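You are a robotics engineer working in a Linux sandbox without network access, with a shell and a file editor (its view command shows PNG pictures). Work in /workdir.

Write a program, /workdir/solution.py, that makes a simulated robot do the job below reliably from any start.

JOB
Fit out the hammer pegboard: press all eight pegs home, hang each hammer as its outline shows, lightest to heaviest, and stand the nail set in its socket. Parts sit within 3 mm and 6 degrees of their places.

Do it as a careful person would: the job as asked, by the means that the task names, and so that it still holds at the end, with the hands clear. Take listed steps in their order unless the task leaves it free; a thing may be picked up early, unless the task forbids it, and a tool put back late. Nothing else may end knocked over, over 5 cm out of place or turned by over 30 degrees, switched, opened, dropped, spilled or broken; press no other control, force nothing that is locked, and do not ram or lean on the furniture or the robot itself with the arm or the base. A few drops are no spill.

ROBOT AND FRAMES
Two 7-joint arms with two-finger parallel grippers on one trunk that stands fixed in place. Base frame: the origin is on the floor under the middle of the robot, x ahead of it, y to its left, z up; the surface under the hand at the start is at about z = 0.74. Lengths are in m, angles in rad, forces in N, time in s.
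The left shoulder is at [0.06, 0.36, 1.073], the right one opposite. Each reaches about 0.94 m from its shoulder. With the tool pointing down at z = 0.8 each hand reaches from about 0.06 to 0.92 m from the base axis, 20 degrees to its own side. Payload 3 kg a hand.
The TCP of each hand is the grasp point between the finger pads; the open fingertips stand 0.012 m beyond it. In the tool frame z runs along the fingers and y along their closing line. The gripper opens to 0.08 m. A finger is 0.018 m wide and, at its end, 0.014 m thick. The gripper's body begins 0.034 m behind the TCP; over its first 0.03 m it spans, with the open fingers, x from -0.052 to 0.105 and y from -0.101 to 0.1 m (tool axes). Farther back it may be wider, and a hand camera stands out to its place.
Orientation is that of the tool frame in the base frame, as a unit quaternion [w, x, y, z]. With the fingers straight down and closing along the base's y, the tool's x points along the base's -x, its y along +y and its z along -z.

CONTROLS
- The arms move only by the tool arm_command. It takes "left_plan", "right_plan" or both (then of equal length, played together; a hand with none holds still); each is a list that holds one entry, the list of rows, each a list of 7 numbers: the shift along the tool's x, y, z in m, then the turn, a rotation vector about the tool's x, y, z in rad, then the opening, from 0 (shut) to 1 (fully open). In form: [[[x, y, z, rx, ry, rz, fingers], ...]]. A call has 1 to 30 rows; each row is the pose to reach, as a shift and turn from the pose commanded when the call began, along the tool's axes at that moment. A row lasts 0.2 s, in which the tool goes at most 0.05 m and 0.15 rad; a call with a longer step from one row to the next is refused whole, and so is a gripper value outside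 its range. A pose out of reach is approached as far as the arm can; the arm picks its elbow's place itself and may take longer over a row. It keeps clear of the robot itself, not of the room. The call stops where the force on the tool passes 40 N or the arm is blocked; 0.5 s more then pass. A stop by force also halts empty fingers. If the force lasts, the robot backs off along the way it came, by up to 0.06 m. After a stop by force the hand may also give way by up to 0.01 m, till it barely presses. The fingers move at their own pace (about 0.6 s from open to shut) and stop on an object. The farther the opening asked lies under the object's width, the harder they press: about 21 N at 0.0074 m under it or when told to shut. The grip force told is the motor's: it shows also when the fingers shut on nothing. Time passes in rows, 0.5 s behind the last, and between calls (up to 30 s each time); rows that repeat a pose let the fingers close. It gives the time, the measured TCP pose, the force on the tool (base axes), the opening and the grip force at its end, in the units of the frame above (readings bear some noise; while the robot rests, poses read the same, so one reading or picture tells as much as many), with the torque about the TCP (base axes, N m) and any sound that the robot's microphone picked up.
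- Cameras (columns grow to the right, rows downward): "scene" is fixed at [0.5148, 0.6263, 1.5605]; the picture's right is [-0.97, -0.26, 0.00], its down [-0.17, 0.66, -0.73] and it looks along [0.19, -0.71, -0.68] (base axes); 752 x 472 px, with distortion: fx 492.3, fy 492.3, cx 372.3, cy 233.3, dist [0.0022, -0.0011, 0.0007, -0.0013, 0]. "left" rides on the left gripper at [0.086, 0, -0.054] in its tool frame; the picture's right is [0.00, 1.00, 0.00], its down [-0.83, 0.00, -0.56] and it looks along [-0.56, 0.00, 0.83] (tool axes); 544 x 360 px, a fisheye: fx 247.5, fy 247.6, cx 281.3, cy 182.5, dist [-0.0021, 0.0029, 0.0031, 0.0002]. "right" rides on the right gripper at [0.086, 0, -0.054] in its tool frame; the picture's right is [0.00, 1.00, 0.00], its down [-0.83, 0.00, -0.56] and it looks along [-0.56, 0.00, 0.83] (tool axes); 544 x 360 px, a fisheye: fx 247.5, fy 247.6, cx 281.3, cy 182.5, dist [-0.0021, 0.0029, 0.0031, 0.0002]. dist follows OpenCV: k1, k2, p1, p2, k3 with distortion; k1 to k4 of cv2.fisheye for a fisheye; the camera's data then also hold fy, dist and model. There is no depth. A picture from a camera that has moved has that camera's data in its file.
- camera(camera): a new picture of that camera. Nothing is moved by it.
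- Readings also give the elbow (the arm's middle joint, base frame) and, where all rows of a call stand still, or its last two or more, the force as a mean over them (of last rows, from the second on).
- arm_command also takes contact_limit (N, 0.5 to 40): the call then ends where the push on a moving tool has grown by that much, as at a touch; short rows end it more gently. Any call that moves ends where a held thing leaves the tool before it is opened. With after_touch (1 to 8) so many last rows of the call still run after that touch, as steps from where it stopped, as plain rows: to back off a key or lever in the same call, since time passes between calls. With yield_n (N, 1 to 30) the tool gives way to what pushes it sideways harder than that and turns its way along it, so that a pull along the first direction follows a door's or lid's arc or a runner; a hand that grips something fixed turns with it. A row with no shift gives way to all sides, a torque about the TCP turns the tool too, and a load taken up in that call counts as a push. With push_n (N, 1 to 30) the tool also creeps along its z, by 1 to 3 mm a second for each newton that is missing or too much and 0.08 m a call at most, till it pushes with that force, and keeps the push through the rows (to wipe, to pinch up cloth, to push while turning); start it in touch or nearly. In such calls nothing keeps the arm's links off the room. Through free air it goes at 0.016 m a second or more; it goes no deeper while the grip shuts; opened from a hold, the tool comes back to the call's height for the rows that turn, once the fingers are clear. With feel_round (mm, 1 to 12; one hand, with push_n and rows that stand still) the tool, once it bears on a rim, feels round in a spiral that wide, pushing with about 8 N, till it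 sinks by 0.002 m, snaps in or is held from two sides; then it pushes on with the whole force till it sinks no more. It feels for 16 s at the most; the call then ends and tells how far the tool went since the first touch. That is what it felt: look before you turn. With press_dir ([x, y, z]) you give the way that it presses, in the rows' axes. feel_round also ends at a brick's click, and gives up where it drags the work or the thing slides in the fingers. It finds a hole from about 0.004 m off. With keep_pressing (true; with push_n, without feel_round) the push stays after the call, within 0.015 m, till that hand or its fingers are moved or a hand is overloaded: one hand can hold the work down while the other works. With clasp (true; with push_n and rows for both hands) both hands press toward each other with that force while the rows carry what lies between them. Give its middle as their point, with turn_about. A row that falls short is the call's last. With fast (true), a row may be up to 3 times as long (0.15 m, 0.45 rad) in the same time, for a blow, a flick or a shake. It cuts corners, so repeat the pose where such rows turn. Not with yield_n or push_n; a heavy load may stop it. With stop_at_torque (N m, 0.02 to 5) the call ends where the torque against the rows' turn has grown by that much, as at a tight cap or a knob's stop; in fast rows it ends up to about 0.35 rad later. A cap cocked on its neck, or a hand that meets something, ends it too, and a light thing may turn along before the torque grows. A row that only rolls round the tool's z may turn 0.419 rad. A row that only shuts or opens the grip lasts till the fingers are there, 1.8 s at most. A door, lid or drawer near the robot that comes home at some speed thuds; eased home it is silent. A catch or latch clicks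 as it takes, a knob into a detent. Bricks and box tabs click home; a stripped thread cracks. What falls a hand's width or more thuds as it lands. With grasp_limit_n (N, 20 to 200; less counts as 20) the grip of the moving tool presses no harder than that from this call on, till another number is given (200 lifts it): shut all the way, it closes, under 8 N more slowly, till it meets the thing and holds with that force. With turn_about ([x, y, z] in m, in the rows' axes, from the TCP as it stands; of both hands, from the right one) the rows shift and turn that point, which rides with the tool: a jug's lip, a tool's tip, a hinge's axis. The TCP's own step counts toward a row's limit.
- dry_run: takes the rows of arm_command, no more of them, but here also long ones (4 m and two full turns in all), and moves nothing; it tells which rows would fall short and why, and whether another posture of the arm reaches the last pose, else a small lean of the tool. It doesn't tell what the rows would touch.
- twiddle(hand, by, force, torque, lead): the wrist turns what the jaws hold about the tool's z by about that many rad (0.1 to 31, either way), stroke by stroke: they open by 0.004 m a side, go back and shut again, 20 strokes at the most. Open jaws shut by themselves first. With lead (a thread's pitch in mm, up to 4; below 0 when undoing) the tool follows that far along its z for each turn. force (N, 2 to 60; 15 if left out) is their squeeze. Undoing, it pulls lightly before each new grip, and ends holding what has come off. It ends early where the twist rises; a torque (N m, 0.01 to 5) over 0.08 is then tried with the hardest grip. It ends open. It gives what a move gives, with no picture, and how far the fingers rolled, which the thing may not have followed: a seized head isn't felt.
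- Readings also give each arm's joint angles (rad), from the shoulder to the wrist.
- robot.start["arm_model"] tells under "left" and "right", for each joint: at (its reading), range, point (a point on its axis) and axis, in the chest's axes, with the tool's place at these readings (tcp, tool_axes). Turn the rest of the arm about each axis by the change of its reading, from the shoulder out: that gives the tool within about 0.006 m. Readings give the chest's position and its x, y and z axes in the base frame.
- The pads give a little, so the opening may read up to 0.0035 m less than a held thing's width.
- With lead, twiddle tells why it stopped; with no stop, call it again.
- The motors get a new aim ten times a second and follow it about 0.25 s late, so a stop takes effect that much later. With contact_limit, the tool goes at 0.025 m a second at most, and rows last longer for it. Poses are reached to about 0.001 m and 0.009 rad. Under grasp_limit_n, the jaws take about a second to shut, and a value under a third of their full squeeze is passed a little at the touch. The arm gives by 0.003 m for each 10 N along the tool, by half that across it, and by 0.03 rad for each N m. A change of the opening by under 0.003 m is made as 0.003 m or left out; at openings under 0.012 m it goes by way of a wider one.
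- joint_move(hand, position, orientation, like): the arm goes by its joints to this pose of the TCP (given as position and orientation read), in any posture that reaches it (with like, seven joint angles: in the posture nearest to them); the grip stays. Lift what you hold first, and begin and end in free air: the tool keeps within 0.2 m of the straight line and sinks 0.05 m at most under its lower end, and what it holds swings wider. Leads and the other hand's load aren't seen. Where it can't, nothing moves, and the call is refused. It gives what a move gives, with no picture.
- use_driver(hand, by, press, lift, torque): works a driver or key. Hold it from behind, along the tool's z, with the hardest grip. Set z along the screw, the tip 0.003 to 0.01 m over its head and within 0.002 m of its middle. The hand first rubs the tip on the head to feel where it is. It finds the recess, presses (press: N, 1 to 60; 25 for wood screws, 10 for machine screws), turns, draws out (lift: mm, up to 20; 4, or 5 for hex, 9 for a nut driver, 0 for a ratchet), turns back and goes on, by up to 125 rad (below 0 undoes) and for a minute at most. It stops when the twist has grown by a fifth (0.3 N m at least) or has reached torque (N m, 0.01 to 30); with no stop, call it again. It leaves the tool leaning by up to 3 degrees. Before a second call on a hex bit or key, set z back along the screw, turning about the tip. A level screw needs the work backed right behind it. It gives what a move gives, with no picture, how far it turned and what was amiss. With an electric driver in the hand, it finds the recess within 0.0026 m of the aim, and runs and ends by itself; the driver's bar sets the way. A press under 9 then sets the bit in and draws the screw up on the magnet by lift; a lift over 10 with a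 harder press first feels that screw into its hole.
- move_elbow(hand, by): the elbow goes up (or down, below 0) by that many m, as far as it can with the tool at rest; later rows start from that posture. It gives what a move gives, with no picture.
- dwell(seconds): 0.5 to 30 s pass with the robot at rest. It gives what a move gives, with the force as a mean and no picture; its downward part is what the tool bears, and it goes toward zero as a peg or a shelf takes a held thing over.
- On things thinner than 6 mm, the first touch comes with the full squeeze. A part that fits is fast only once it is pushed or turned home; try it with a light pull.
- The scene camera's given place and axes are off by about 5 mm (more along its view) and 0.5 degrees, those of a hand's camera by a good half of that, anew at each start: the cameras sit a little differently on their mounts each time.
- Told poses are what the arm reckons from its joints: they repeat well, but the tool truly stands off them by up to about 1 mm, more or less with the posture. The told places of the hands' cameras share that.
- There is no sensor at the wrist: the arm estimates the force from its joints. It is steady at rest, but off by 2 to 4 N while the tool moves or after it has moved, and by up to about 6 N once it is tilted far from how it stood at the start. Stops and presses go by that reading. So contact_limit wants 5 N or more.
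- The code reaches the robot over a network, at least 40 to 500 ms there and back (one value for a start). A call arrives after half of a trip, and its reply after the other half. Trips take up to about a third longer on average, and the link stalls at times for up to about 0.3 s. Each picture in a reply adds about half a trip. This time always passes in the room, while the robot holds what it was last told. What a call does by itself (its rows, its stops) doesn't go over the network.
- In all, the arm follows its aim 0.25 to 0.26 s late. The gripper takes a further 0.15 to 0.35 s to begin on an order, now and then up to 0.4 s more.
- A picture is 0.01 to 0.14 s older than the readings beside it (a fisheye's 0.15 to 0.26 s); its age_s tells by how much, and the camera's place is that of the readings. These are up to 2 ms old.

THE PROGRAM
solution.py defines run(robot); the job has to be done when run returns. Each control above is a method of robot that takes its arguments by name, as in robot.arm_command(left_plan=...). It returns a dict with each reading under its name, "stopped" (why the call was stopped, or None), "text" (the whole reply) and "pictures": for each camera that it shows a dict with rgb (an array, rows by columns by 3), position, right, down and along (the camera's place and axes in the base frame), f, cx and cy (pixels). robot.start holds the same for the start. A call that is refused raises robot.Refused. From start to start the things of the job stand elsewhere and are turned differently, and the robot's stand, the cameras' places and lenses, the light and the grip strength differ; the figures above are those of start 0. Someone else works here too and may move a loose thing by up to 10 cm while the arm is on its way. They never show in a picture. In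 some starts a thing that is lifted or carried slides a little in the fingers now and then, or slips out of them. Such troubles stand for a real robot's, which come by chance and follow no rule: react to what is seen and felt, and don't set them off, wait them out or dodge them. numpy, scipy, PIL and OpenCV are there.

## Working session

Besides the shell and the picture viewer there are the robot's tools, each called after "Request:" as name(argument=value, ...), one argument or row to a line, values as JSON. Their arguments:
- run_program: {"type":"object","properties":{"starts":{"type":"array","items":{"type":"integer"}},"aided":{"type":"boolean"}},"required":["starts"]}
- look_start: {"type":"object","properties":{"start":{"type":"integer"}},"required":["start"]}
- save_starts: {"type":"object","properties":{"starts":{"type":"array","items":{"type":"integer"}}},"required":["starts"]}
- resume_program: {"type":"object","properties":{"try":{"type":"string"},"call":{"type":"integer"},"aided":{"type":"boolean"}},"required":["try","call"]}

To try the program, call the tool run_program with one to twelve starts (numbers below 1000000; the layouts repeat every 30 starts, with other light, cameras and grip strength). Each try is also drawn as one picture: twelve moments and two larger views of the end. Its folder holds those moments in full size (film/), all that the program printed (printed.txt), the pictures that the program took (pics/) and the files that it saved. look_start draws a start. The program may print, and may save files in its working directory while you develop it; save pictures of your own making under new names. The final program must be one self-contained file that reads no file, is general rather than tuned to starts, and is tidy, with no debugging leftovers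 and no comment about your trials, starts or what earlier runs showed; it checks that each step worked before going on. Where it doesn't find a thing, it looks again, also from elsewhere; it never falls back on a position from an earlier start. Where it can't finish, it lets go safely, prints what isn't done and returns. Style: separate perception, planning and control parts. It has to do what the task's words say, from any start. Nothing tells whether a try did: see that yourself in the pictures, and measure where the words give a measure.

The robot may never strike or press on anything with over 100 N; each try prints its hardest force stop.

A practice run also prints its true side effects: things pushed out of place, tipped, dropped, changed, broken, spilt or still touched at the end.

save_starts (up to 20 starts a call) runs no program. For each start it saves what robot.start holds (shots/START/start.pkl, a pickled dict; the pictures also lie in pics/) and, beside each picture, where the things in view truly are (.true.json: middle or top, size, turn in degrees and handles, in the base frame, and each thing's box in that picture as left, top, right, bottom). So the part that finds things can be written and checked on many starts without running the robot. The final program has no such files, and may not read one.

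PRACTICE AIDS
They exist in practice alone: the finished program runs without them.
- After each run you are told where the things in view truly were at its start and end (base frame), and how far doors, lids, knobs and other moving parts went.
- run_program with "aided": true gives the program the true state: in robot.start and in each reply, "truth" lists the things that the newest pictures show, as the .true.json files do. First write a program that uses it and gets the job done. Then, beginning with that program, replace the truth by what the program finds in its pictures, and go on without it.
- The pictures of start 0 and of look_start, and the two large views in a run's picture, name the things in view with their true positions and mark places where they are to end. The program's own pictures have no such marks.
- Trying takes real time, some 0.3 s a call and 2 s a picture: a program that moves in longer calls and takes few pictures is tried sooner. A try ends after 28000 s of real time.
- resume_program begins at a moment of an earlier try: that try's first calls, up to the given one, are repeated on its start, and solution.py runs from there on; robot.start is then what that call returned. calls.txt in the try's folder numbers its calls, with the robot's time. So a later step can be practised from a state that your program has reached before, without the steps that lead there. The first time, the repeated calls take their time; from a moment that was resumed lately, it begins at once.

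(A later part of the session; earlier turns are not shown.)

```bash
cd /workdir && cat src/g_job.py
```

```text
# ======================================================================================
# The job
# ======================================================================================

class Job:
    TRIES = 10
    OUTLOOKS = [(-0.1, 0.14, 0.3), (-0.1, -0.14, 0.3), (-0.2, 0.25, 0.22), (-0.2, -0.36, 0.22), (-0.15, 0, 0.2),
                (-0.08, 0.25, 0.2), (-0.08, -0.3, 0.2), (-0.27, 0.08, 0.18), (-0.27, -0.15, 0.18), (-0.15, -0.5, 0.3)]

    def __init__(self, robot):
        self.arms = [Arm(robot, side) for side in ("left", "right")]
        self.rests = {arm: rest_posture(arm.kinematics, arm.posture) for arm in self.arms}
        self.pegs = [Part(PEG) for _ in PEG_HOMES]
        self.hammers, self.nail_set = [Part(kind) for kind in HAMMERS], Part(NAIL_SET)
        self.tools = self.hammers + [self.nail_set]
        self.scene = Scene(None, self.pegs + self.tools)
        self.outlooks = cycle(self.OUTLOOKS)
        self.carrier = None    # the arm that has a part in a grasp for its home
        self.setbacks = 0      # in the present step

    def run(self):
        if not self.attempt("finding the board", self.find_board):
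            print("Not done: the board was not found, so nothing was moved.")
            return
        self.attempt("finding the parts", self.find_parts)
        for _ in range(2):
            for title, action, target in self.open_steps():
                self.attempt(title, action, target)
            self.attempt("last look", self.inspect)
            if not self.open_steps():
                break
        for arm in self.arms:
            self.attempt("clearing the hands", self.retire, arm)
        undone = [title for title, _, _ in self.open_steps()]
        print(f"Not done: {', '.join(undone)}." if undone else "Done: the pegs, the hammers and the nail set are home.")

    def open_steps(self):
        """What is still to do, in its order. The row of pegs ends at the side that the arms reach best."""
        holes = list(enumerate(PEG_HOMES, 1))[::-1 if self.scene.board[1, 3] > 0 else 1]
        steps = [(f"peg {number} from the left", self.press_peg, home) for number, home in holes
                 if not any(peg.done and peg.home is home for peg in self.pegs)]
        steps += [(part.kind.name, self.hang, part) for part in self.hammers if not part.done]
        return steps + [(NAIL_SET.name, self.stand, self.nail_set)] * (not self.nail_set.done)

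    def attempt(self, title, action, *arguments):
        """Tries a step till it works, backing out after each setback; tells whether it did."""
        for self.setbacks in range(self.TRIES):
            try:
                for arm in self.arms:
                    arm.leave()
                action(*arguments)
                return True
            except Setback as setback:
                print(f"{title}: {setback}")
        return False

    # ---- Looking

    def find_board(self):
        views = [arm.look() for arm in self.arms]
        self.scene.board = search_board(views)
        fit = fit_board(views, self.scene, 0.012, 10)
        if fit.support < SEEN:
            for arm in self.arms:
                arm.leave(shift(-0.02, 0, 0.015) @ arm.aim @ turn(y=-0.05))
            raise Setback("it doesn't show from here")
        self.set_board(fit.pose)
        self.update(views, self.tools)

    def find_parts(self):
        views = [view for outlook in self.OUTLOOKS[:2] for view in self.look_at(*outlook)]
        fit = fit_board(views, self.scene, 0.005, 8)
        if fit.support >= SEEN:
            self.set_board(fit.pose)
        self.update(views, self.tools)

    def set_board(self, pose):
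        """Stands the board on the table, and takes the pegs to be in their rack till a near look tells otherwise."""
        self.scene.board = shift(z=TABLE_HEIGHT - pose[2, 3]) @ pose
        for peg, place in zip(self.pegs, RACK_PLACES):
            peg.pose = self.scene.board @ place

    def look_at(self, x, y, span, z=0.04):
        """A list with a hand's view of a point of the board's frame, empty if no hand gets there."""
        target = placed(self.scene.board, (x, y, z))
        for arm in self.arms[::1 if y > 0 else -1]:
            passage = self.planner(arm).best(looking_passages(target, self.scene.board, span))
            if passage:
                self.travel(arm, passage)
                return [arm.look()]
        return []

    def update(self, views, wanted):
        """Renews the poses of the wanted parts and of the loose tools near by: about where they were, else anywhere.

        A wanted part that should show and doesn't is lost; another stays an obstacle till it is seen elsewhere.
        """
        doubtful = {}
        for part in dict.fromkeys([*wanted, *self.loose(self.tools)]) if views else ():
            if part.pose is None:
                doubtful[part] = UNSEEN
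            elif part in wanted or any(view.range_to(part.shape, part.pose) < NEAR for view in views):
                fit = fit_resting(views, self.scene, part, part.pose)
                if fit.visible < (0.2 if part in wanted else 0.5):
                    continue
                if fit.support > SURE:
                    part.pose = fit.pose
                else:
                    doubtful[part] = fit
        for part, there in doubtful.items():
            elsewhere = search_resting(views, self.scene, part)
            if elsewhere.support >= max(SEEN, there.support + (0.1 if part in wanted else 0.25)):
                part.pose = elsewhere.pose
            elif part in wanted:
                part.pose = there.pose if there.support >= SEEN else None

    def loose(self, parts):
        return [part for part in parts if part.home is None and all(arm.part is not part for arm in self.arms)]

    def look_around(self, wanted):
        """Looks over the bench from one place after another till none of these parts is lost."""
        for count in range(len(self.OUTLOOKS)):
            lost = [part for part in wanted if part.pose is None]
            if lost and (count < 2 or lost == wanted):
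                self.update(self.look_at(*next(self.outlooks)), lost)

    def look_closely(self, part):
        x, y, _ = placed(inv(self.scene.board) @ part.pose, (0, 0, -part.kind.length / 2))
        self.update(self.look_at(x, y, 0.2), [part])

    def renew_grasp(self, arm):
        """Looks how the held part sits in the hand; gives the view with that part masked, or None if it can't tell."""
        view, part = arm.look(), arm.part
        fit = fit_held(view, arm.pose, part.kind, arm.grasp)
        if fit.support < SEEN:
            return None
        arm.grasp = inv(fit.pose) @ arm.pose
        view.fingers |= view.cover(part.shape, fit.pose, 4)
        return view

    def board_in(self, view):
        """The board as a hand's camera has it, which cancels what that camera is off by."""
        fit = fit_board([view], self.scene, 0.003, 8)
        if fit.support < SEEN:
            raise Setback("the board doesn't show as it should")
        return fit.pose

    def judge(self, view, part, board, leeway):
        """Notes how a part that was put at home sits there, or that it is gone."""
        fit = fit_placed(view, self.scene, part, board @ part.home)
        if fit.visible < 0.15:
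            return
        if fit.support < SEEN * 0.8:
            part.lose()
            return
        part.pose = self.scene.board @ inv(board) @ fit.pose
        part.done = misplacement(part.kind, board @ part.home, fit.pose) < leeway

    def inspect(self):
        """Looks whether all that was put at home is still there."""
        self.put_down()
        for side in (1, -1):
            for view, part in product(self.look_at(-0.03, 0.13 * side, 0.27, 0.24), self.tools):
                if part.home is not None and part.home[1, 3] * side > 0:
                    self.judge(view, part, self.board_in(view), 2)

    # ---- Getting about

    def other(self, arm):
        return self.arms[arm is self.arms[0]]

    def planner(self, arm, other_parked=True):
        room, other = Room(self.scene), self.other(arm)
        room.add_arm(other.kinematics, self.rests[other] if other_parked else other.posture)
        return Planner(arm.kinematics, arm.posture, room, np.clip(self.setbacks - 2, 0, 3))

    def planners(self):
        return {arm: self.planner(arm) for arm in self.arms}

    def go(self, arm, posture):
        stops = self.planner(arm, other_parked=False).route(posture, arm.points())
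        if stops is None:
            raise Setback(f"no clear way for the {arm.side} arm")
        if distance(arm.pose, arm.kinematics.pose(stops[0])) > 0.01:
            arm.leave(arm.kinematics.pose(stops[0]))
        for stop in stops[1:]:
            arm.swing(stop)

    def park(self, arm):
        if norm(arm.posture - self.rests[arm]) > 0.3:
            self.go(arm, self.rests[arm])

    def travel(self, arm, passage):
        """Takes an arm to the start of a passage, with the other one out of its way."""
        self.park(self.other(arm))
        self.go(arm, passage.posture)
        if distance(arm.pose, passage.poses[0]) > 0.005:
            arm.leave(passage.poses[0])

    def retire(self, arm):
        self.put_down()
        self.park(arm)

    # ---- Handling

    def approach(self, arm, passage):
        """Looks at a passage's part and follows it till the fingers are there; gives the poses that are left."""
        part, expected = passage.part, passage.part.pose
        arm.open(passage.opening)
        self.travel(arm, passage)
        if part.home is None:
            self.update([arm.look()], [part])
        if part.pose is None:
            raise Setback("it is not where it was")
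        passage = replace(passage, poses=[part.pose @ inv(expected) @ pose for pose in passage.poses])
        change = step_between(arm.aim, passage.poses[0])
        if norm(change[:3]) > 0.015 or norm(change[3:]) > 0.1 or self.planner(arm).gap(passage) < MM:
            raise Setback("things lie otherwise than they did")
        hover, grip, *onward = passage.poses
        if arm.feel(line(hover, grip, 2)[0], 0.012, touch=15) > 3 * MM or arm.feel(grip) > 3 * MM:
            raise Setback("the fingers met something on their way")
        return onward

    def grip(self, arm, passage):
        """Follows a passage till the fingers hold its part; gives the poses that are left."""
        part, onward = passage.part, self.approach(arm, passage)
        arm.shut()
        part.lose()
        if not arm.holds(part.kind, passage.grasp):
            arm.open(passage.opening)
            raise Setback("the fingers didn't close on it")
        arm.part, arm.first_grasp, arm.grasp = part, passage.grasp, passage.grasp
        return onward

    def pick(self, arm, passage):
        arm.leave(*self.grip(arm, passage))

    def slide(self, arm, passage):
        """Moves a part along the top that it lies on, between the fingers or before them, and looks where it ends."""
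        arm.feel((self.grip if passage.grips else self.approach)(arm, passage)[-1], 0.004)
        passage.part.pose = arm.pose @ inv(passage.grasp)
        arm.open(passage.opening)
        arm.leave(backed(arm.aim))
        self.look_closely(passage.part)

    def lay(self, arm, places):
        """Lays the held part down at one of these poses, which come with their costs.

        If it has pivoted too far for the hand to lay it level, the top that it is set on turns it back.
        """
        part, board = arm.part, self.scene.board
        self.renew_grasp(arm)
        grasps = (arm.grasp, 0), (arm.first_grasp, 2)
        passage = self.planner(arm).best([laying_passage(part, pose, grasp, board, cost + extra)
                                          for pose, cost in places for grasp, extra in grasps])
        if passage is None:
            raise Setback("no place to lay it down")
        self.travel(arm, passage)
        _, near, down, away = passage.poses
        if arm.feel(near, 0.012, touch=15) > 3 * MM:
            raise Setback("it met something on its way down")
        if arm.feel(down, 0.002) > 8 * MM and is_upright(passage.goal):
            arm.press(-board[:3, 2], 10, feel_round=4)
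        part.pose = board @ passage.goal
        arm.open(passage.opening)
        arm.leave(away)

    def put_down(self):
        for arm in self.arms:
            if arm.part:
                kind = arm.part.kind
                self.lay(arm, standing_places(kind, self.scene) + lying_places(kind, self.scene.board))

    def rearrange(self, part):
        """Puts a part where it can be fetched from, or at least where it can be picked; tells whether it could."""
        planners, board = self.planners(), self.scene.board
        slides = sliding_passages(part, board, Room(self.scene))
        if relay := plan_relay(planners, part, self.scene):
            arm, pick, places = relay
            self.pick(arm, pick)
            self.lay(arm, places)
        elif slide := best_choice(planners, slides):
            self.slide(*slide)
        elif pick := best_choice(planners, freeing_passages(part, board)):
            self.pick(*pick)
            self.put_down()
        elif slide := best_choice(planners, [replace(slide, carried=None) for slide in slides if slide.grips]):
            self.slide(*slide)
        else:
            return False
        return True

    def make_fetchable(self, part):
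        """Rearranges a part, or else a tool that lies against it, once a near look has borne out that it must be."""
        if self.rearrange(part):
            return
        against = [tool for tool in self.loose(self.scene.standing([part, *self.pegs])) if tool.touches(part)]
        if self.setbacks < 2 or not any(self.rearrange(tool) for tool in against):
            self.look_closely(part)
            raise Setback("no grasp takes it home")

    def take(self, parts, home):
        """Picks one of these like parts in a grasp that takes it home."""
        self.carrier = None
        self.put_down()
        for _ in range(3):
            self.look_around(parts)
            found = [part for part in parts if part.pose is not None]
            if not found:
                raise Setback("it is nowhere to be seen")
            lying = [part for part in found if not is_upright(part.pose)]
            for group in [[part for part in found if part not in lying]] + [[part] for part in lying]:
                plan = group and plan_fetch(self.planners(), group, home, self.scene.board)
                if plan:
                    self.carrier = plan[0]
                    self.pick(*plan)
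                    return
            if lying:
                self.make_fetchable(lying[0])
        raise Setback("no grasp takes it home")

    def bring(self, parts, home):
        """Brings one of these parts before its home; gives the arm, the passage there and the board as seen now."""
        if not (self.carrier and self.carrier.part in parts):
            self.take(parts, home)
        arm = self.carrier
        passage = self.planner(arm).best(homing_passages(arm.part, home, arm.grasp, self.scene.board))
        if passage is None:
            self.put_down()
            raise Setback("no way home in that grasp")
        self.travel(arm, passage)
        arm.glide(passage.poses[1])
        view = self.renew_grasp(arm)
        if view is None:
            self.put_down()
            raise Setback("it didn't show in the hand as it should")
        board = self.board_in(view)
        if self.planner(arm).gap(homing_passage(arm.part, passage.goal, arm.grasp, self.scene.board)) < 0:
            raise Setback("it has slid in the fingers")
        return arm, homing_passage(arm.part, passage.goal, arm.grasp, board), board

    def release(self, arm, passage, home, board=None):
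        """Lets go of a part at its home, draws back and looks how it sits, less strictly each time it is put there."""
        part = arm.part
        part.home, part.pose, part.placings = home, self.scene.board @ home, part.placings + 1
        arm.open(passage.opening)
        arm.leave(shift(*(passage.poses[-1] - passage.poses[-2])[:3, 3]) @ arm.aim)
        view = arm.look()
        leeway = 0.8 + 0.1 * part.placings if part.kind in HAMMERS else 1.5
        self.judge(view, part, self.board_in(view) if board is None else board, leeway)
        if not part.done:
            raise Setback("it isn't at its place" if part.home is None else "it doesn't sit right")

    # ---- The steps

    def press_peg(self, home):
        begun = [peg for peg in self.pegs if peg.home is home]
        if begun:
            self.push_home(begun[0])
            return
        arm, passage, board = self.bring([peg for peg in self.pegs if peg.home is None], home)
        peg, inward = arm.part, board[:3, 0]

        def depth():
            return placed(inv(board) @ arm.pose @ inv(arm.grasp), (0, 0, -PEG.length))[0]

        arm.glide(moved(passage.poses[1], board, x=LOOK_GAP - 4 * MM))
        arm.feel(passage.poses[2], 0.002)
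        for options in ({}, {"feel_round": 4}):
            if depth() < 4 * MM:
                arm.press(inward, 12, **options)
        if depth() < 4 * MM:
            raise Setback("it didn't find its hole")
        snapped = arm.snap_in(inward)
        if not snapped:
            self.renew_grasp(arm)
            if depth() < 7 * MM:
                raise Setback("it didn't go into its hole")
        self.release(arm, passage, home)
        if not snapped:
            peg.done = False
            raise Setback("it didn't snap in")

    def push_home(self, peg):
        push = best_choice(self.planners(), pushing_passages(peg, self.scene.board))
        if push is None:
            raise Setback("no way to push it")
        arm, passage = push
        arm.shut()
        self.travel(arm, passage)
        arm.glide(passage.poses[1])
        arm.feel(passage.poses[2], 0.0015)
        peg.placings += 1
        snapped = arm.snap_in(self.scene.board[:3, 0])
        arm.leave()
        arm.open(0.05)
        view = arm.look()
        self.judge(view, peg, self.board_in(view), 1.5 if snapped else 0.3 + 0.15 * peg.placings)
        if not peg.done:
            raise Setback("it still isn't home")

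    def hang(self, part):
        pegs = [peg for peg in self.pegs if peg.done and abs(peg.home[1, 3] - part.kind.home[1, 3]) < 0.035]
        if len(pegs) < 2:
            return
        arm, passage, board = self.bring([part], part.kind.home)
        _, before, inside, over, home, _ = passage.poses
        arm.glide(before)
        if arm.feel(inside, 0.005) > 4 * MM:
            raise Setback("it met a peg on its way in")
        arm.feel(over, 0.003, touch=7)
        arm.feel(home, 0.001, touch=5)
        self.release(arm, passage, part.kind.home, board)

    def stand(self, part):
        if part.home is not None:
            self.inspect()
            return
        arm, passage, board = self.bring([part], part.kind.home)
        _, _, over, home, _ = passage.poses
        arm.glide(over)
        if arm.feel(moved(home, board, z=-3 * MM), 0.003) > 12 * MM:
            raise Setback("it didn't go into its socket")
        self.release(arm, passage, part.kind.home, board)


def run(robot):
    Job(robot).run()
```

```bash
cd /workdir && ls runs/027_start51251/pics | head -40; cat dev/v1.py; cat dev/T.py
```

```text
000_left.json
000_left.png
000_right.json
000_right.png
000_scene.json
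000_scene.png
002_left.json
002_left.png
004_right.json
004_right.png
009_left.json
009_left.png
018_right.json
018_right.png
023_right.json
023_right.png
038_right.json
038_right.png
049_right.json
049_right.png
061_left.json
061_left.png
070_right.json
070_right.png
074_right.json
074_right.png
1005_left.json
1005_left.png
1012_right.json
1012_right.png
1018_left.json
1018_left.png
1025_right.json
1025_right.png
1029_right.json
1029_right.png
1036_left.json
1036_left.png
1040_left.json
1040_left.png
exec(open('/workdir/dev/T.py').read())
ims=[]
for run,a,b,n in [x.split(':') for x in sys.argv[1:]]:
    S,L,V=runviews(run)
    for k in [k for k in V if int(a)<=k<=int(b)][:int(n)]:
        im=np.ascontiguousarray(np.clip(255*(V[k].rgb/255)**0.8,0,255).astype(np.uint8)); cv2.putText(im,f'{run[9:]} {k} {V[k].hand}',(10,20),0,0.6,(255,0,0),2); ims.append(im)
save('a',tile(ims,3))
import sys,pickle,json,glob,time
for f in sorted(glob.glob('/workdir/src/[a-z]_*.py')): exec(compile(open(f).read(),f,'exec'))
np.set_printoptions(precision=4,suppress=True,linewidth=200)
def start(s): return pickle.load(open(f'/workdir/shots/{s}/start.pkl','rb'))
def save(n,im): cv2.imwrite(f'/workdir/view/{n}.png',np.clip(im,0,255).astype(np.uint8)[:,:,::-1])
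def toolpose(S,h):
    q=S[h+'_orientation']; T=shift(*S[h+'_position']); T[:3,:3]=Rotation.from_quat([q[1],q[2],q[3],q[0]]).as_matrix(); return T
MOUNT0=shift(0.0861,0,-0.0542); MOUNT0[:3,:3]=Rotation.from_matrix(np.array([[0,1,0],[-0.8268,0,-0.5625],[-0.5625,0,0.8268]]).T).as_matrix()
def truth(s):
    T={}
    for f in glob.glob(f'/workdir/shots/{s}/pics/*.true.json'):
        d=json.load(open(f)); d=d if isinstance(d,list) else d.get('things',d)
        for t in d: T.setdefault(t['name'],[]).append(t)
    pegs=np.array([t['centre'] for t in T['hammer peg']]); T['board']=shift(pegs[:,0].min()+0.248,(pegs[:,1].min()+pegs[:,1].max())/2,0.74); return T
LYING=turn(y=np.pi/2)
def true_pose(kind,t):
    P=kind.shape.points; c=(P.min(0)+P.max(0))/2
    return shift(*t['centre'])@turn(z=np.radians(t['yaw']+90))@LYING@turn(y=np.radians(t['tilt']-90))@shift(*-c)
def overlay(view,items,box=None,k=3,gamma=0.8):
    if box is None:
        uv=np.vstack([view.pixels(placed(p,s.points)) for s,p in items]); box=np.r_[np.maximum(uv.min(0)-12,0),np.minimum(uv.max(0)+12,view.rgb.shape[1::-1])].astype(int)
    im=cv2.resize(view.rgb[box[1]:box[3],box[0]:box[2]],None,fx=k,fy=k,interpolation=cv2.INTER_CUBIC); im=np.ascontiguousarray(255*(np.clip(im,0,255)/255)**gamma).astype(np.uint8)
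    for s,p in items:
        _,uv,n,_=silhouette(view,s,p)
        for u in (uv-box[:2]+0.5)*k-0.5: cv2.circle(im,tuple(np.int32(u*8)),6,(0,255,255),-1,cv2.LINE_AA,3)
    return im
def tile(ims,n,w=None,h=None):
    w=w or max(i.shape[1] for i in ims); h=h or max(i.shape[0] for i in ims); out=np.zeros((h*((len(ims)+n-1)//n),w*n,3),np.uint8)
    for k,i in enumerate(ims):
        f=min(1,w/i.shape[1],h/i.shape[0]); i=cv2.resize(i,None,fx=f,fy=f,interpolation=cv2.INTER_AREA)[:h,:w]; out[k//n*h:k//n*h+i.shape[0],k%n*w:k%n*w+i.shape[1]]=i
    return out
def logviews(run,s):
    S=start(s); M={h:calibrate_mount(S['pictures'][h],MOUNT0) for h in('left','right')}
    out=[]
    for tag,h,p,R,tr in pickle.load(open(f'/workdir/runs/{run}/log.pkl','rb')):
        v=View(p,told_camera_pose(p)) if h=='scene' else hand_view(p,toolpose(R,h),M[h],R[h+'_opening'])
        v.tag,v.hand,v.read,v.truth=tag,h,R,tr; v.tool=None if h=='scene' else toolpose(R,h); out.append(v)
    return out
KINDS=dict(zip(['yellow','green','black','white','nail'],HAMMERS+[NAIL_SET]))
def ortho(v,frame,xr,yr,res,grid=0.01,gamma=0.8):
    # picture: columns along -y, rows along -x of the frame
    xs=np.arange(xr[1],xr[0],-res); ys=np.arange(yr[1],yr[0],-res); X,Y=np.meshgrid(xs,ys,indexing='ij'); P=placed(frame,np.stack([X,Y,0*X],-1))
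    vs=v if isinstance(v,list) else [v]
    im=np.mean([cv2.remap(w.rgb,np.float32(w.pixels(P)),None,cv2.INTER_CUBIC) for w in vs],0); im=np.ascontiguousarray(255*(np.clip(im,0,255)/255)**gamma).astype(np.uint8)
    for t in np.arange(np.ceil(yr[0]/grid)*grid,yr[1],grid):
        u=int((yr[1]-t)/res); cv2.line(im,(u,0),(u,6),(0,0,255)); cv2.putText(im,f'{t*1000:.0f}',(u-10,16),0,0.33,(0,0,255))
    for t in np.arange(np.ceil(xr[0]/grid)*grid,xr[1],grid):
        u=int((xr[1]-t)/res); cv2.line(im,(0,u),(6,u),(0,0,255)); cv2.putText(im,f'{t*1000:.0f}',(8,u+3),0,0.33,(0,0,255))
    return im
def runviews(run):
    import os
    S,L=pickle.load(open(glob.glob(f'/workdir/runs/{run}*/log.pkl')[0],'rb'))
    M={h:calibrate_mount(S['pictures'][h],inv(toolpose(S,h))@told_camera_pose(S['pictures'][h])) for h in('left','right')}
    out={}; R=S
    for i,(n,kw,r) in enumerate(L):
        if 'left_position' in r and n!='camera': R=r
        if n=='camera':
            h=kw['camera']; p=r['pictures'][h]
            v=View(p,told_camera_pose(p)) if h=='scene' else hand_view(p,toolpose(R,h),M[h],R[h+'_opening'])
            v.hand,v.read,v.truth=h,R,r.get('truth'); v.tool=None if h=='scene' else toolpose(R,h); out[i+1]=v
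    return S,L,out
```

```bash
cd /workdir && cat src/c_perception.py
```

```text
# ======================================================================================
# Perception
# ======================================================================================

# From red, green and blue to brightness, red against green, and yellow against blue.
OPPONENT = np.array([[1 / 3, 1 / 3, 1 / 3], [1.5, -1.5, 0], [0.6, 0.6, -1.2]], np.float32)


def told_camera_pose(picture):
    pose = shift(*picture["position"])
    axes = np.array([picture["right"], picture["down"], picture["along"]]).T
    pose[:3, :3] = Rotation.from_matrix(axes).as_matrix()
    return pose


def sample(image, pixels):
    grid = np.asarray(pixels, np.float32).reshape(-1, pixels.shape[-2], 2)
    values = cv2.remap(image, grid, None, cv2.INTER_LINEAR)
    return values.reshape(pixels.shape[:-1] + image.shape[2:])


class View:
    """A picture with its lens, its pose, and a mask of where nothing known is in the way."""

    def __init__(self, picture, pose):
        self.pose = pose
        self.rgb = np.asarray(picture["rgb"], np.float32)
        self.colour = cv2.GaussianBlur(self.rgb, (0, 0), 0.6) @ OPPONENT.T
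        self.focus = np.array([picture["f"], picture.get("fy", picture["f"])])
        self.centre = np.array([picture["cx"], picture["cy"]])
        self.dist = np.r_[picture.get("dist", []), np.zeros(5)]
        self.fisheye = picture.get("model") == "fisheye"
        rows, columns = np.indices(self.rgb.shape[:2])
        self.free = np.zeros(rows.shape, np.uint8)
        self.fingers = self.free.copy()
        self.free[2:-2, 2:-2] = 1
        if self.fisheye:
            self.free[np.hypot(columns - self.centre[0], rows - self.centre[1]) > 1.06 * self.focus[0]] = 0

    def lens(self, points):
        """Pixels of points given in the camera's axes."""
        flat, depth, k = points[..., :2], points[..., 2:], self.dist
        if self.fisheye:
            radius = norm(flat)[..., None] + 1e-12
            angle = np.minimum(np.arctan2(radius, depth), 1.6)
            a2 = angle ** 2
            bent = flat / radius * angle * (1 + a2 * (k[0] + a2 * (k[1] + a2 * (k[2] + a2 * k[3]))))
        else:
            flat = np.clip(flat / np.maximum(depth, 1e-6), -2, 2)
            r2 = (flat ** 2).sum(-1, keepdims=True)
            skew = np.array([k[3], k[2]])
            bent = flat * (1 + r2 * (k[0] + r2 * (k[1] + r2 * k[4])) + 2 * (flat @ skew)[..., None]) + r2 * skew
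        return bent * self.focus + self.centre

    def pixels(self, points):
        return self.lens(placed(inv(self.pose), points))

    def cover(self, shape, pose, margin=0):
        """A mask of the pixels that a shape covers."""
        mask = np.zeros_like(self.free)
        for piece in shape.pieces:
            hull = cv2.convexHull(np.int32(self.pixels(placed(pose, piece)) * 16))
            cv2.fillConvexPoly(mask, hull, 1, shift=4)
        return cv2.dilate(mask, np.ones((2 * margin + 1,) * 2, np.uint8))

    def screened(self, parts):
        """A mask of what the hand, the thing in it and these parts hide."""
        mask = self.fingers.copy()
        for part in parts:
            mask |= self.cover(part.shape, part.pose, 3)
        return mask

    def range_to(self, shape, pose):
        return norm(placed(pose, shape.points.mean(0)) - self.pose[:3, 3])


def silhouette(view, shape, pose):
    """Points along a shape's outline in a view: in its own frame, as pixels, their outward normals, their paints."""
    to_camera = inv(view.pose) @ pose
    fine = np.zeros(np.multiply(view.free.shape, 2), np.uint8)
    starts, ends, paints = [], [], []
    for piece, paint in zip(shape.pieces, shape.paints):
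        pixels = view.lens(placed(to_camera, piece))
        hull = cv2.convexHull(np.float32(pixels), returnPoints=False)[:, 0]
        cv2.fillConvexPoly(fine, np.int32(pixels[hull] * 32), 1, shift=4)
        starts.append(piece[hull])
        ends.append(piece[np.roll(hull, -1)])
        paints += [paint] * len(hull)
    starts, ends = np.vstack(starts), np.vstack(ends)
    spans = view.lens(placed(to_camera, ends)) - view.lens(placed(to_camera, starts))
    lengths = norm(spans) + 1e-9
    total = np.cumsum(lengths)
    marks = np.arange(1e-3, total[-1], max(2.0, total[-1] / 4000))
    edge = np.searchsorted(total, marks)
    points = ends[edge] + (starts - ends)[edge] * ((total[edge] - marks) / lengths[edge])[:, None]
    pixels = view.lens(placed(to_camera, points))
    normals = spans[edge][:, ::-1] * [1, -1] / lengths[edge, None]
    keep = sample(fine, 2 * (pixels + 1.2 * normals)) == 0
    return points[keep], pixels[keep], normals[keep], np.array(paints)[edge[keep]]


class Trace:
    """The edges that a view shows near the outline of a shape."""

    def __init__(self, view, shape, covered, pose, reach):
        self.view = view
        points, pixels, normals, paints = silhouette(view, shape, pose)
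        free = np.uint8(view.free > covered)
        self.outline_size = len(points)
        self.points, self.normals, self.paints = points[:0], normals[:0], paints[:0]
        self.found, self.strength = pixels[:0], np.zeros(0)
        seen = (sample(free, pixels + 2 * normals) & sample(free, pixels - 2 * normals)) > 0
        if seen.any():
            self.points, self.normals, self.paints = points[seen], normals[seen], paints[seen]
            self._seek(pixels[seen], reach, free)

    def _seek(self, pixels, reach, free):
        """Along each normal, takes the sharp change of colour that has the shape's own paint on its inner side."""
        offsets = np.arange(-reach - 2.5, reach + 2.51, 0.5)
        probes = pixels[:, None] + offsets[:, None] * self.normals[:, None]
        aside = (self.normals[:, ::-1] * [1, -1])[:, None]
        profile = np.mean([sample(self.view.colour, probes + k * aside) for k in (-1, 0, 1)], axis=0)
        level = profile[..., 0].mean(1)[:, None] + 15
        change = norm(profile[:, 4:] - profile[:, :-4]) / level
        own = sample(self.view.colour, pixels - 2.5 * self.normals)
        for paint in set(self.paints):
            own[self.paints == paint] = np.median(own[self.paints == paint], axis=0)
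        unlike = norm((profile - own[:, None]) * [0.5, 1, 1]) / level
        inner, outer = unlike[:, :-10], unlike[:, 10:]
        before, middle, after = change[:, 2:-4], change[:, 3:-3], change[:, 4:-2]
        offsets = offsets[5:-5]
        merit = (np.sqrt(middle) * (middle >= before) * (middle >= after) * sample(free, probes[:, 5:-5])
                 * (outer + 0.05) / (outer + inner + 0.1) * np.exp(-(offsets / reach) ** 2))
        at = np.arange(len(pixels)), merit.argmax(1)
        between = 0.25 * (after - before)[at] / np.maximum((2 * middle - before - after)[at], 1e-6)
        self.found = pixels + (offsets[at[1]] + np.clip(between, -0.25, 0.25))[:, None] * self.normals
        self.strength = np.clip(middle[at] / 0.12, 0, 1) ** 2 * (merit[at] > 0)

    def misfit(self, pose):
        return ((self.view.pixels(placed(pose, self.points)) - self.found) * self.normals).sum(1)


SEEN, SURE = 0.5, 0.72    # the support with which a fit is believed, and with which no better one is sought


@dataclass
class Fit:
    pose: np.ndarray
    support: float    # share of the visible outline that lies on an edge
    visible: float    # share of the outline that could be seen
    weakest: float = 0.0    # the support of the edges that face the way with the least of it


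UNSEEN = Fit(None, 0.0, 0.0)


def fit_shape(sights, guess, slack, reach, pivot=np.eye(4)):
    """Moves a rigid thing onto its edges; a sight is a view, a shape of the thing, and a mask of what hides that.

    slack tells how far the guess may be off, as a shift and turn in the frame pivot (given in the thing's own).
    """
    slack = np.array(slack, float)
    loose = np.flatnonzero(slack)
    amounts = np.zeros(len(loose))

    def pose_at(values):
        six = np.zeros(6)
        six[loose] = values * slack[loose]
        return guess @ pivot @ step(six) @ inv(pivot)

    def misfits(values):
        return np.concatenate([trace.misfit(pose_at(values)) for trace in traces])

    for span in np.round(np.r_[np.geomspace(reach, 2.5, 2 + int(reach) // 3), 2.5] * 2) / 2:
        traces = [Trace(*sight, pose_at(amounts), span) for sight in sights]
        if sum(len(trace.points) for trace in traces) < 12:
            return Fit(guess, 0.0, 0.0)
        strength = np.concatenate([trace.strength for trace in traces])
        errors = misfits(amounts)
        slopes = np.array([misfits(amounts + 0.01 * unit) - errors for unit in np.eye(len(loose))]).T / 0.01
        change = np.zeros(len(loose))
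        for tolerance in np.geomspace(span, 0.28 * span, 6):
            weights = strength / (1 + ((errors + slopes @ change) / tolerance) ** 2) ** 2 / tolerance ** 2
            weighted = slopes.T * weights
            change = -np.linalg.solve(weighted @ slopes + np.eye(len(loose)), weighted @ errors + amounts)
        amounts += change
    on_edge, ways = strength * (np.abs(misfits(amounts)) < 1.2), np.linspace(0, np.pi, 12, endpoint=False)
    facing = np.abs(np.vstack([trace.normals for trace in traces]) @ [np.cos(ways), np.sin(ways)]) + 1e-9
    return Fit(pose_at(amounts), on_edge.mean(), len(strength) / sum(trace.outline_size for trace in traces),
               (on_edge @ facing / facing.sum(0)).min())


def hand_view(picture, tool, mount, opening):
    """A hand camera's view; its mask leaves out the palm, and its fingers are noted apart."""
    view = View(picture, tool @ mount)
    view.free &= 1 - view.cover(PALM_EDGE, tool, 3)
    view.fingers = view.cover(Shape(*[("hand", rings) for rings in fingers(FINGER, opening)]), tool, 2)
    return view


def calibrate_mount(picture, told_mount):
    """Where a hand's camera sits on its tool, from the pads of the open hand if they show."""
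    fit = fit_shape([(View(picture, np.eye(4)), PADS, 0)], inv(told_mount), [3 * MM] * 3 + [0.004] * 3, 20, told_mount)
    return inv(fit.pose) if fit.support > 0.6 else told_mount


def search_board(views):
    """A rough pose of the board: where the red of the pictures best fills its painted handles."""
    on = np.array([placed(kind.home, (0, 0, -depth)) * [0, 1, 1] for kind in HAMMERS
                   for depth in np.linspace(0.01, kind.length - 0.01, 7)])
    heads, handles = on[::7], np.delete(on, np.s_[::7], axis=0)
    points = np.vstack([on, handles + [0, 0.03, 0], handles - [0, 0.03, 0], heads + [0, 0, 0.025]])
    weights = np.where(np.arange(len(points)) < len(on), 1.0, -len(on) / (len(points) - len(on)))
    reds = [cv2.GaussianBlur(np.clip(2.5 * np.log((view.rgb[..., 0] + 5) / (view.rgb[..., 1] + 5)) - 0.8, 0, 1)
                             * (view.free > view.fingers), (0, 0), 1.5) for view in views]

    def best(xs, ys, yaws):
        poses = np.array([shift(x, y, TABLE_HEIGHT) @ turn(z=yaw) for x in xs for y in ys for yaw in yaws])
        spots = placed(poses, points)
        return poses[np.argmax(sum(sample(red, view.pixels(spots)) @ weights for view, red in zip(views, reds)))]

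    rough = best(np.arange(0.7, 1.1, 0.012), np.arange(-0.4, 0.4, 0.01), [-0.15, 0, 0.15])
    near = np.linspace(-0.02, 0.02, 9)
    return best(rough[0, 3] + near, rough[1, 3] + near, np.linspace(-0.2, 0.2, 11))


def fit_board(views, scene, slack, reach):
    """Fits the board's face together with the pegs that are seated in it."""
    pegs = [part for part in scene.standing() if part.kind is PEG and part.done]
    others = scene.standing(pegs)
    sights = [(view, BOARD, view.screened(pegs + others)) for view in views]
    if pegs:
        row = Shape(*[(paint, placed(peg.home, rings)) for peg in pegs for paint, rings in SEATED_PEG.sections])
        sights += [(view, row, view.screened(others)) for view in views]
    return fit_shape(sights, scene.board, [slack, slack, slack, 0.004, 0.004, slack * 2], reach, shift(z=0.2))


TINT_AXES = np.array([[1 / 3, 1 / 3, 1 / 3], [1, -1, 0], [0.5, 0.5, -1]], np.float32)
TINT_SCALE = np.array([0.35, 0.08, 0.15], np.float32)


def tints(view, board):
    """The view's colours measured against the table's own, or None if it shows too little of the table."""
    logs = np.log(cv2.GaussianBlur(view.rgb, (0, 0), 0.8) + 5) @ TINT_AXES.T
    pixels = view.pixels(placed(board, np.mgrid[-0.34:-0.02:0.01, -0.45:0.38:0.01, 0:1].reshape(3, -1).T))[None]
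    seen = sample(np.uint8(view.free > view.fingers), pixels)[0] > 0
    return logs - np.median(sample(logs, pixels)[0][seen], axis=0) if seen.sum() > 200 else None


def likeness(tint, paint):
    wanted = np.float32(TINTS[paint]) / TINT_SCALE
    return np.clip(1.15 - 1.3 * norm(tint / TINT_SCALE - wanted) / norm(wanted), 0, 1).astype(np.float32)


def search_lying(view, board, kind, top, covered):
    """Rough poses of a part that lies on this top: where its paints show and their surround doesn't."""
    tint, height = tints(view, board), TOPS[top]
    if tint is None:
        return []
    cell, corner = 3 * MM, np.array([-0.42, -0.64])
    grid = np.mgrid[0:148, 0:350].transpose(1, 2, 0) * cell + corner
    pixels = view.pixels(placed(board, np.dstack([grid, np.full(grid.shape[:2], height + kind.rest_height)])))
    free = sample(np.uint8(view.free > covered), pixels)
    maps = {paint: sample(likeness(tint, paint), pixels) * free for paint in set(kind.shape.paints)}

    probes = []
    for paint, rings in kind.shape.sections:
        middles = np.vstack([np.linspace(a, b, 1 + int(norm(b - a) / 0.012), endpoint=False)
                             for a, b in zip(rings.mean(1), rings.mean(1)[1:])])
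        if abs(middles[:, 1]).max() > 0.01:
            middles = middles[abs(middles[:, 1]) < 0.03]
        probes.append((paint, middles, 1.0 if paint == kind.badge else 0.4))
    badge = np.vstack([middles for paint, middles, _ in probes if paint == kind.badge])
    anchor = badge.mean(0)
    ends = np.array([badge[0] + [0, 0, 0.01], badge[-1] - [0, 0, 0.02]]).repeat(len(badge) // 3 + 1, axis=0)
    aside = [0, kind.width / 2 + 0.011, 0]
    probes = [probe for probe in probes if probe[0] != kind.badge] + [
        (kind.badge, badge, 1.0), (kind.badge, np.vstack([badge + aside, badge - aside, ends]), -1.0)]

    edges = FURNITURE[top][0, :, :2]
    over = ((grid > edges.min(0) - kind.length / 3) & (grid < edges.max(0) + kind.length / 3)).all(2)
    cells = np.argwhere((maps[kind.badge] > 0.35) & over)
    cells = cells[np.argsort(-maps[kind.badge][tuple(cells.T)])][::1 + len(cells) // 700]
    if not len(cells):
        return []
    headings = np.array([turn(z=angle) @ LYING @ shift(*-anchor) for angle in np.radians(np.arange(0, 360, 3))])
    scores = sum(weight * sample(maps[paint], (cells[:, None, None] + placed(headings, points)[..., :2] / cell)
                                 .reshape(len(cells), -1, 2)[..., ::-1]).reshape(len(cells), len(headings), -1).mean(2)
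                 for paint, points, weight in probes)
    poses = []
    while len(poses) < 3 and scores.max() > 0.3:
        at, heading = np.unravel_index(scores.argmax(), scores.shape)
        poses.append(board @ shift(*(cells[at] * cell + corner), height + kind.rest_height) @ headings[heading])
        scores[np.ix_(norm(cells - cells[at]) * cell < kind.length / 3,
                      headings[:, :3, 2] @ headings[heading, :3, 2] > 0)] = 0
    return poses


def best_fit(sights, guesses, slack, reach, pivot=np.eye(4)):
    """The fit from the first guess that leaves no doubt, else the best from all."""
    best = Fit(guesses[0], 0.0, 0.0)
    for guess in guesses:
        fit = fit_shape(sights, guess, slack, reach, pivot)
        best = max(best, fit, key=lambda fit: fit.support * (fit.visible > 0.15))
        if best.support > SURE:
            break
    return best


def sights_of(views, scene, part, pose):
    """A part in the views, hidden by the hand and by the parts that are nearer."""
    return [(view, part.shape, view.screened([
        other for other in scene.standing([part])
        if view.range_to(other.shape, other.pose) < view.range_to(part.shape, pose)])) for view in views]


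NUDGES = np.array([shift(0, across * MM, along * MM) @ turn(x=angle) for along in range(-36, 37, 3)
                   for across in range(-16, 17, 2) for angle in np.radians(np.arange(-9, 9.1, 1.5))])


def nudged(view, shape, covered, rough):
    """The pose near a rough one of a lying part at which the most of its outline runs along edges."""
    points, _, normals, _ = silhouette(view, shape, rough)
    every = slice(None, None, 1 + len(points) // 70)
    middle = shift(z=shape.points[:, 2].min() / 2)
    poses = rough @ middle @ NUDGES @ inv(middle)
    pixels, width = view.pixels(placed(poses, points[every])), max(1.5, 0.5 / view.range_to(shape, rough))
    blurred, free = cv2.GaussianBlur(view.colour, (0, 0), width / 2), np.uint8(view.free > covered)
    inner, outer = (sample(blurred, pixels + side * width * normals[every]) for side in (-1, 1))
    change = norm(outer - inner) / ((outer + inner)[..., 0] / 2 + 15)
    return poses[np.argmax(((np.sqrt(np.minimum(change, 0.5)) - 0.3) * sample(free, pixels)).sum(1))]


NEAR = 0.3    # the range within which a view tells how a part lies


def fit_resting(views, scene, part, guess, may_be_propped=True):
    """Fits a part that stands or lies on a top: flat on it if that will do, else propped up in any way.

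    Any roll about its long axis is left out of the pose, since the hand takes it level.
    """
    sights, middle = sights_of(views, scene, part, guess), shift(z=-part.kind.length / 2)
    span = min(view.range_to(part.shape, guess) for view in views)
    reach = np.clip(2.2 / span, 4, 12)
    if is_upright(guess):
        leaning = guess[2, 2] < 0.998
        return fit_shape(sights, guess, np.r_[0.005, 0.005, leaning * np.array([0.004, 0.1, 0.1, 0])], reach, middle)
    flat = fit_shape(sights, laid_down(scene.board, part.kind, guess), [0, 0.01, 0.01, 0.06, 0, 0], reach, middle)
    if flat.support > SURE or flat.visible < 0.5 or span > NEAR or not may_be_propped:
        return flat
    slack = [0.008, 0.01, 0.01, 0.06, 0.08, 0.1 * (part.kind in HAMMERS)]
    propped = best_fit(sights, [flat.pose, guess], slack, reach, middle)
    sunken = placed(inv(scene.board) @ propped.pose, part.kind.skin)[:, 2].min() < -8 * MM
    if sunken or propped.support < max(flat.support + 0.15, SURE):
        return flat
    return replace(propped, pose=propped.pose @ turn(z=np.arctan(propped.pose[2, 1] / propped.pose[2, 0])))


def search_resting(views, scene, part):
    """The best fit of a part that may be anywhere on the bench."""
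    others, guesses = scene.standing([part]), []
    for view, top in product(views, ["table", "rack", "cradle" if part.kind is NAIL_SET else "rack's tie"]):
        covered = view.screened(other for other in others if other.kind is part.kind or other.home is not None)
        for rough in search_lying(view, scene.board, part.kind, top, covered):
            guesses += [rough, nudged(*sights_of([view], scene, part, rough)[0], rough)]
    if part.kind is PEG:    # it looks much the same from either end, and it may have dropped back into the rack
        guesses += [guess @ shift(z=-PEG.length) @ turn(x=np.pi) for guess in guesses]
        guesses += [place @ lean for place in scene.free_rack_places() for lean in LEANS_IN_RACK]
    fits = [fit_resting(views, scene, part, guess, may_be_propped=False) for guess in guesses]
    best = max([fit for fit in fits if fit.visible > 0.4], key=lambda fit: fit.support + fit.weakest, default=UNSEEN)
    if 0 < best.support <= SURE:
        best = fit_resting(views, scene, part, best.pose)
    if part.kind is PEG and not (best.weakest > 0.68 and views[0].range_to(PEG.shape, best.pose) < 0.42):
        return UNSEEN    # shadows and rails have the long edges of a peg, but not its ends
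    return best


def fit_held(view, tool, kind, grasp):
    """Fits a part between the pads, where it can have slid and pivoted."""
    slips = sorted(product((0, 5, -5, 10, -10, 17, -17, 25, -25), (0, 0.12, -0.12, 0.3, -0.3, 0.5, -0.5)),
                   key=lambda slip: abs(slip[0]) + 40 * abs(slip[1]))
    guesses = [tool @ turn(y=pivot) @ inv(grasp) @ shift(z=slide * MM) for slide, pivot in slips]
    covered = 0 if abs(grasp[2, 2]) > 0.9 else view.fingers
    slack = [0.004, 0.0005, 0.004, 0.012, 0.12, 0.15] if kind in HAMMERS else [0.0015, 0.0005, 0.004, 0.012, 0.12, 0]
    return best_fit([(view, kind.shape, covered)], guesses, slack, 10, shift(*grasp[:3, 3]))


def fit_placed(view, scene, part, pose):
    """Fits a part that should be at home with this pose; a hammer may turn out to hang back to front."""
    if part.kind is PEG:
        guesses, slack = [pose @ shift(z=out * MM) for out in (0, 4, 8)], [0.0005, 0.0005, 0.004, 0.01, 0.01, 0]
    elif part.kind is NAIL_SET:
        guesses, slack = [pose @ shift(z=out * MM) for out in (0, 6)], [0.001, 0.001, 0.004, 0.02, 0.02, 0.05]
    else:
        guesses, slack = [pose @ shift(x=-out * MM) for out in (0, 8, 18)], [0.004, 0.004, 0.004, 0.05, 0.02, 0.2]
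    sights = sights_of([view], scene, part, pose)
    fit = best_fit(sights, guesses, slack, 8)
    turned = best_fit(sights, guesses @ turn(z=np.pi), slack, 8) if part.kind in HAMMERS else UNSEEN
    return turned if turned.support > max(fit.support + 0.07, SURE) else fit


def misplacement(kind, home, pose):
    """How far a part is off its home, where 1 is what the job allows. A hammer has some play along its pegs."""
    spots = np.outer([0, -kind.length / 2], [0, 0, 1])
    shifts = (placed(inv(home) @ pose, spots) - spots) * [0.4 if kind in HAMMERS else 1, 1, 1]
    turns = step_between(home, pose)[3:] * [1, 1, 0.7 * (kind in HAMMERS)]
    return max(norm(shifts).max() / (3 * MM), norm(turns) / np.radians(6))
```

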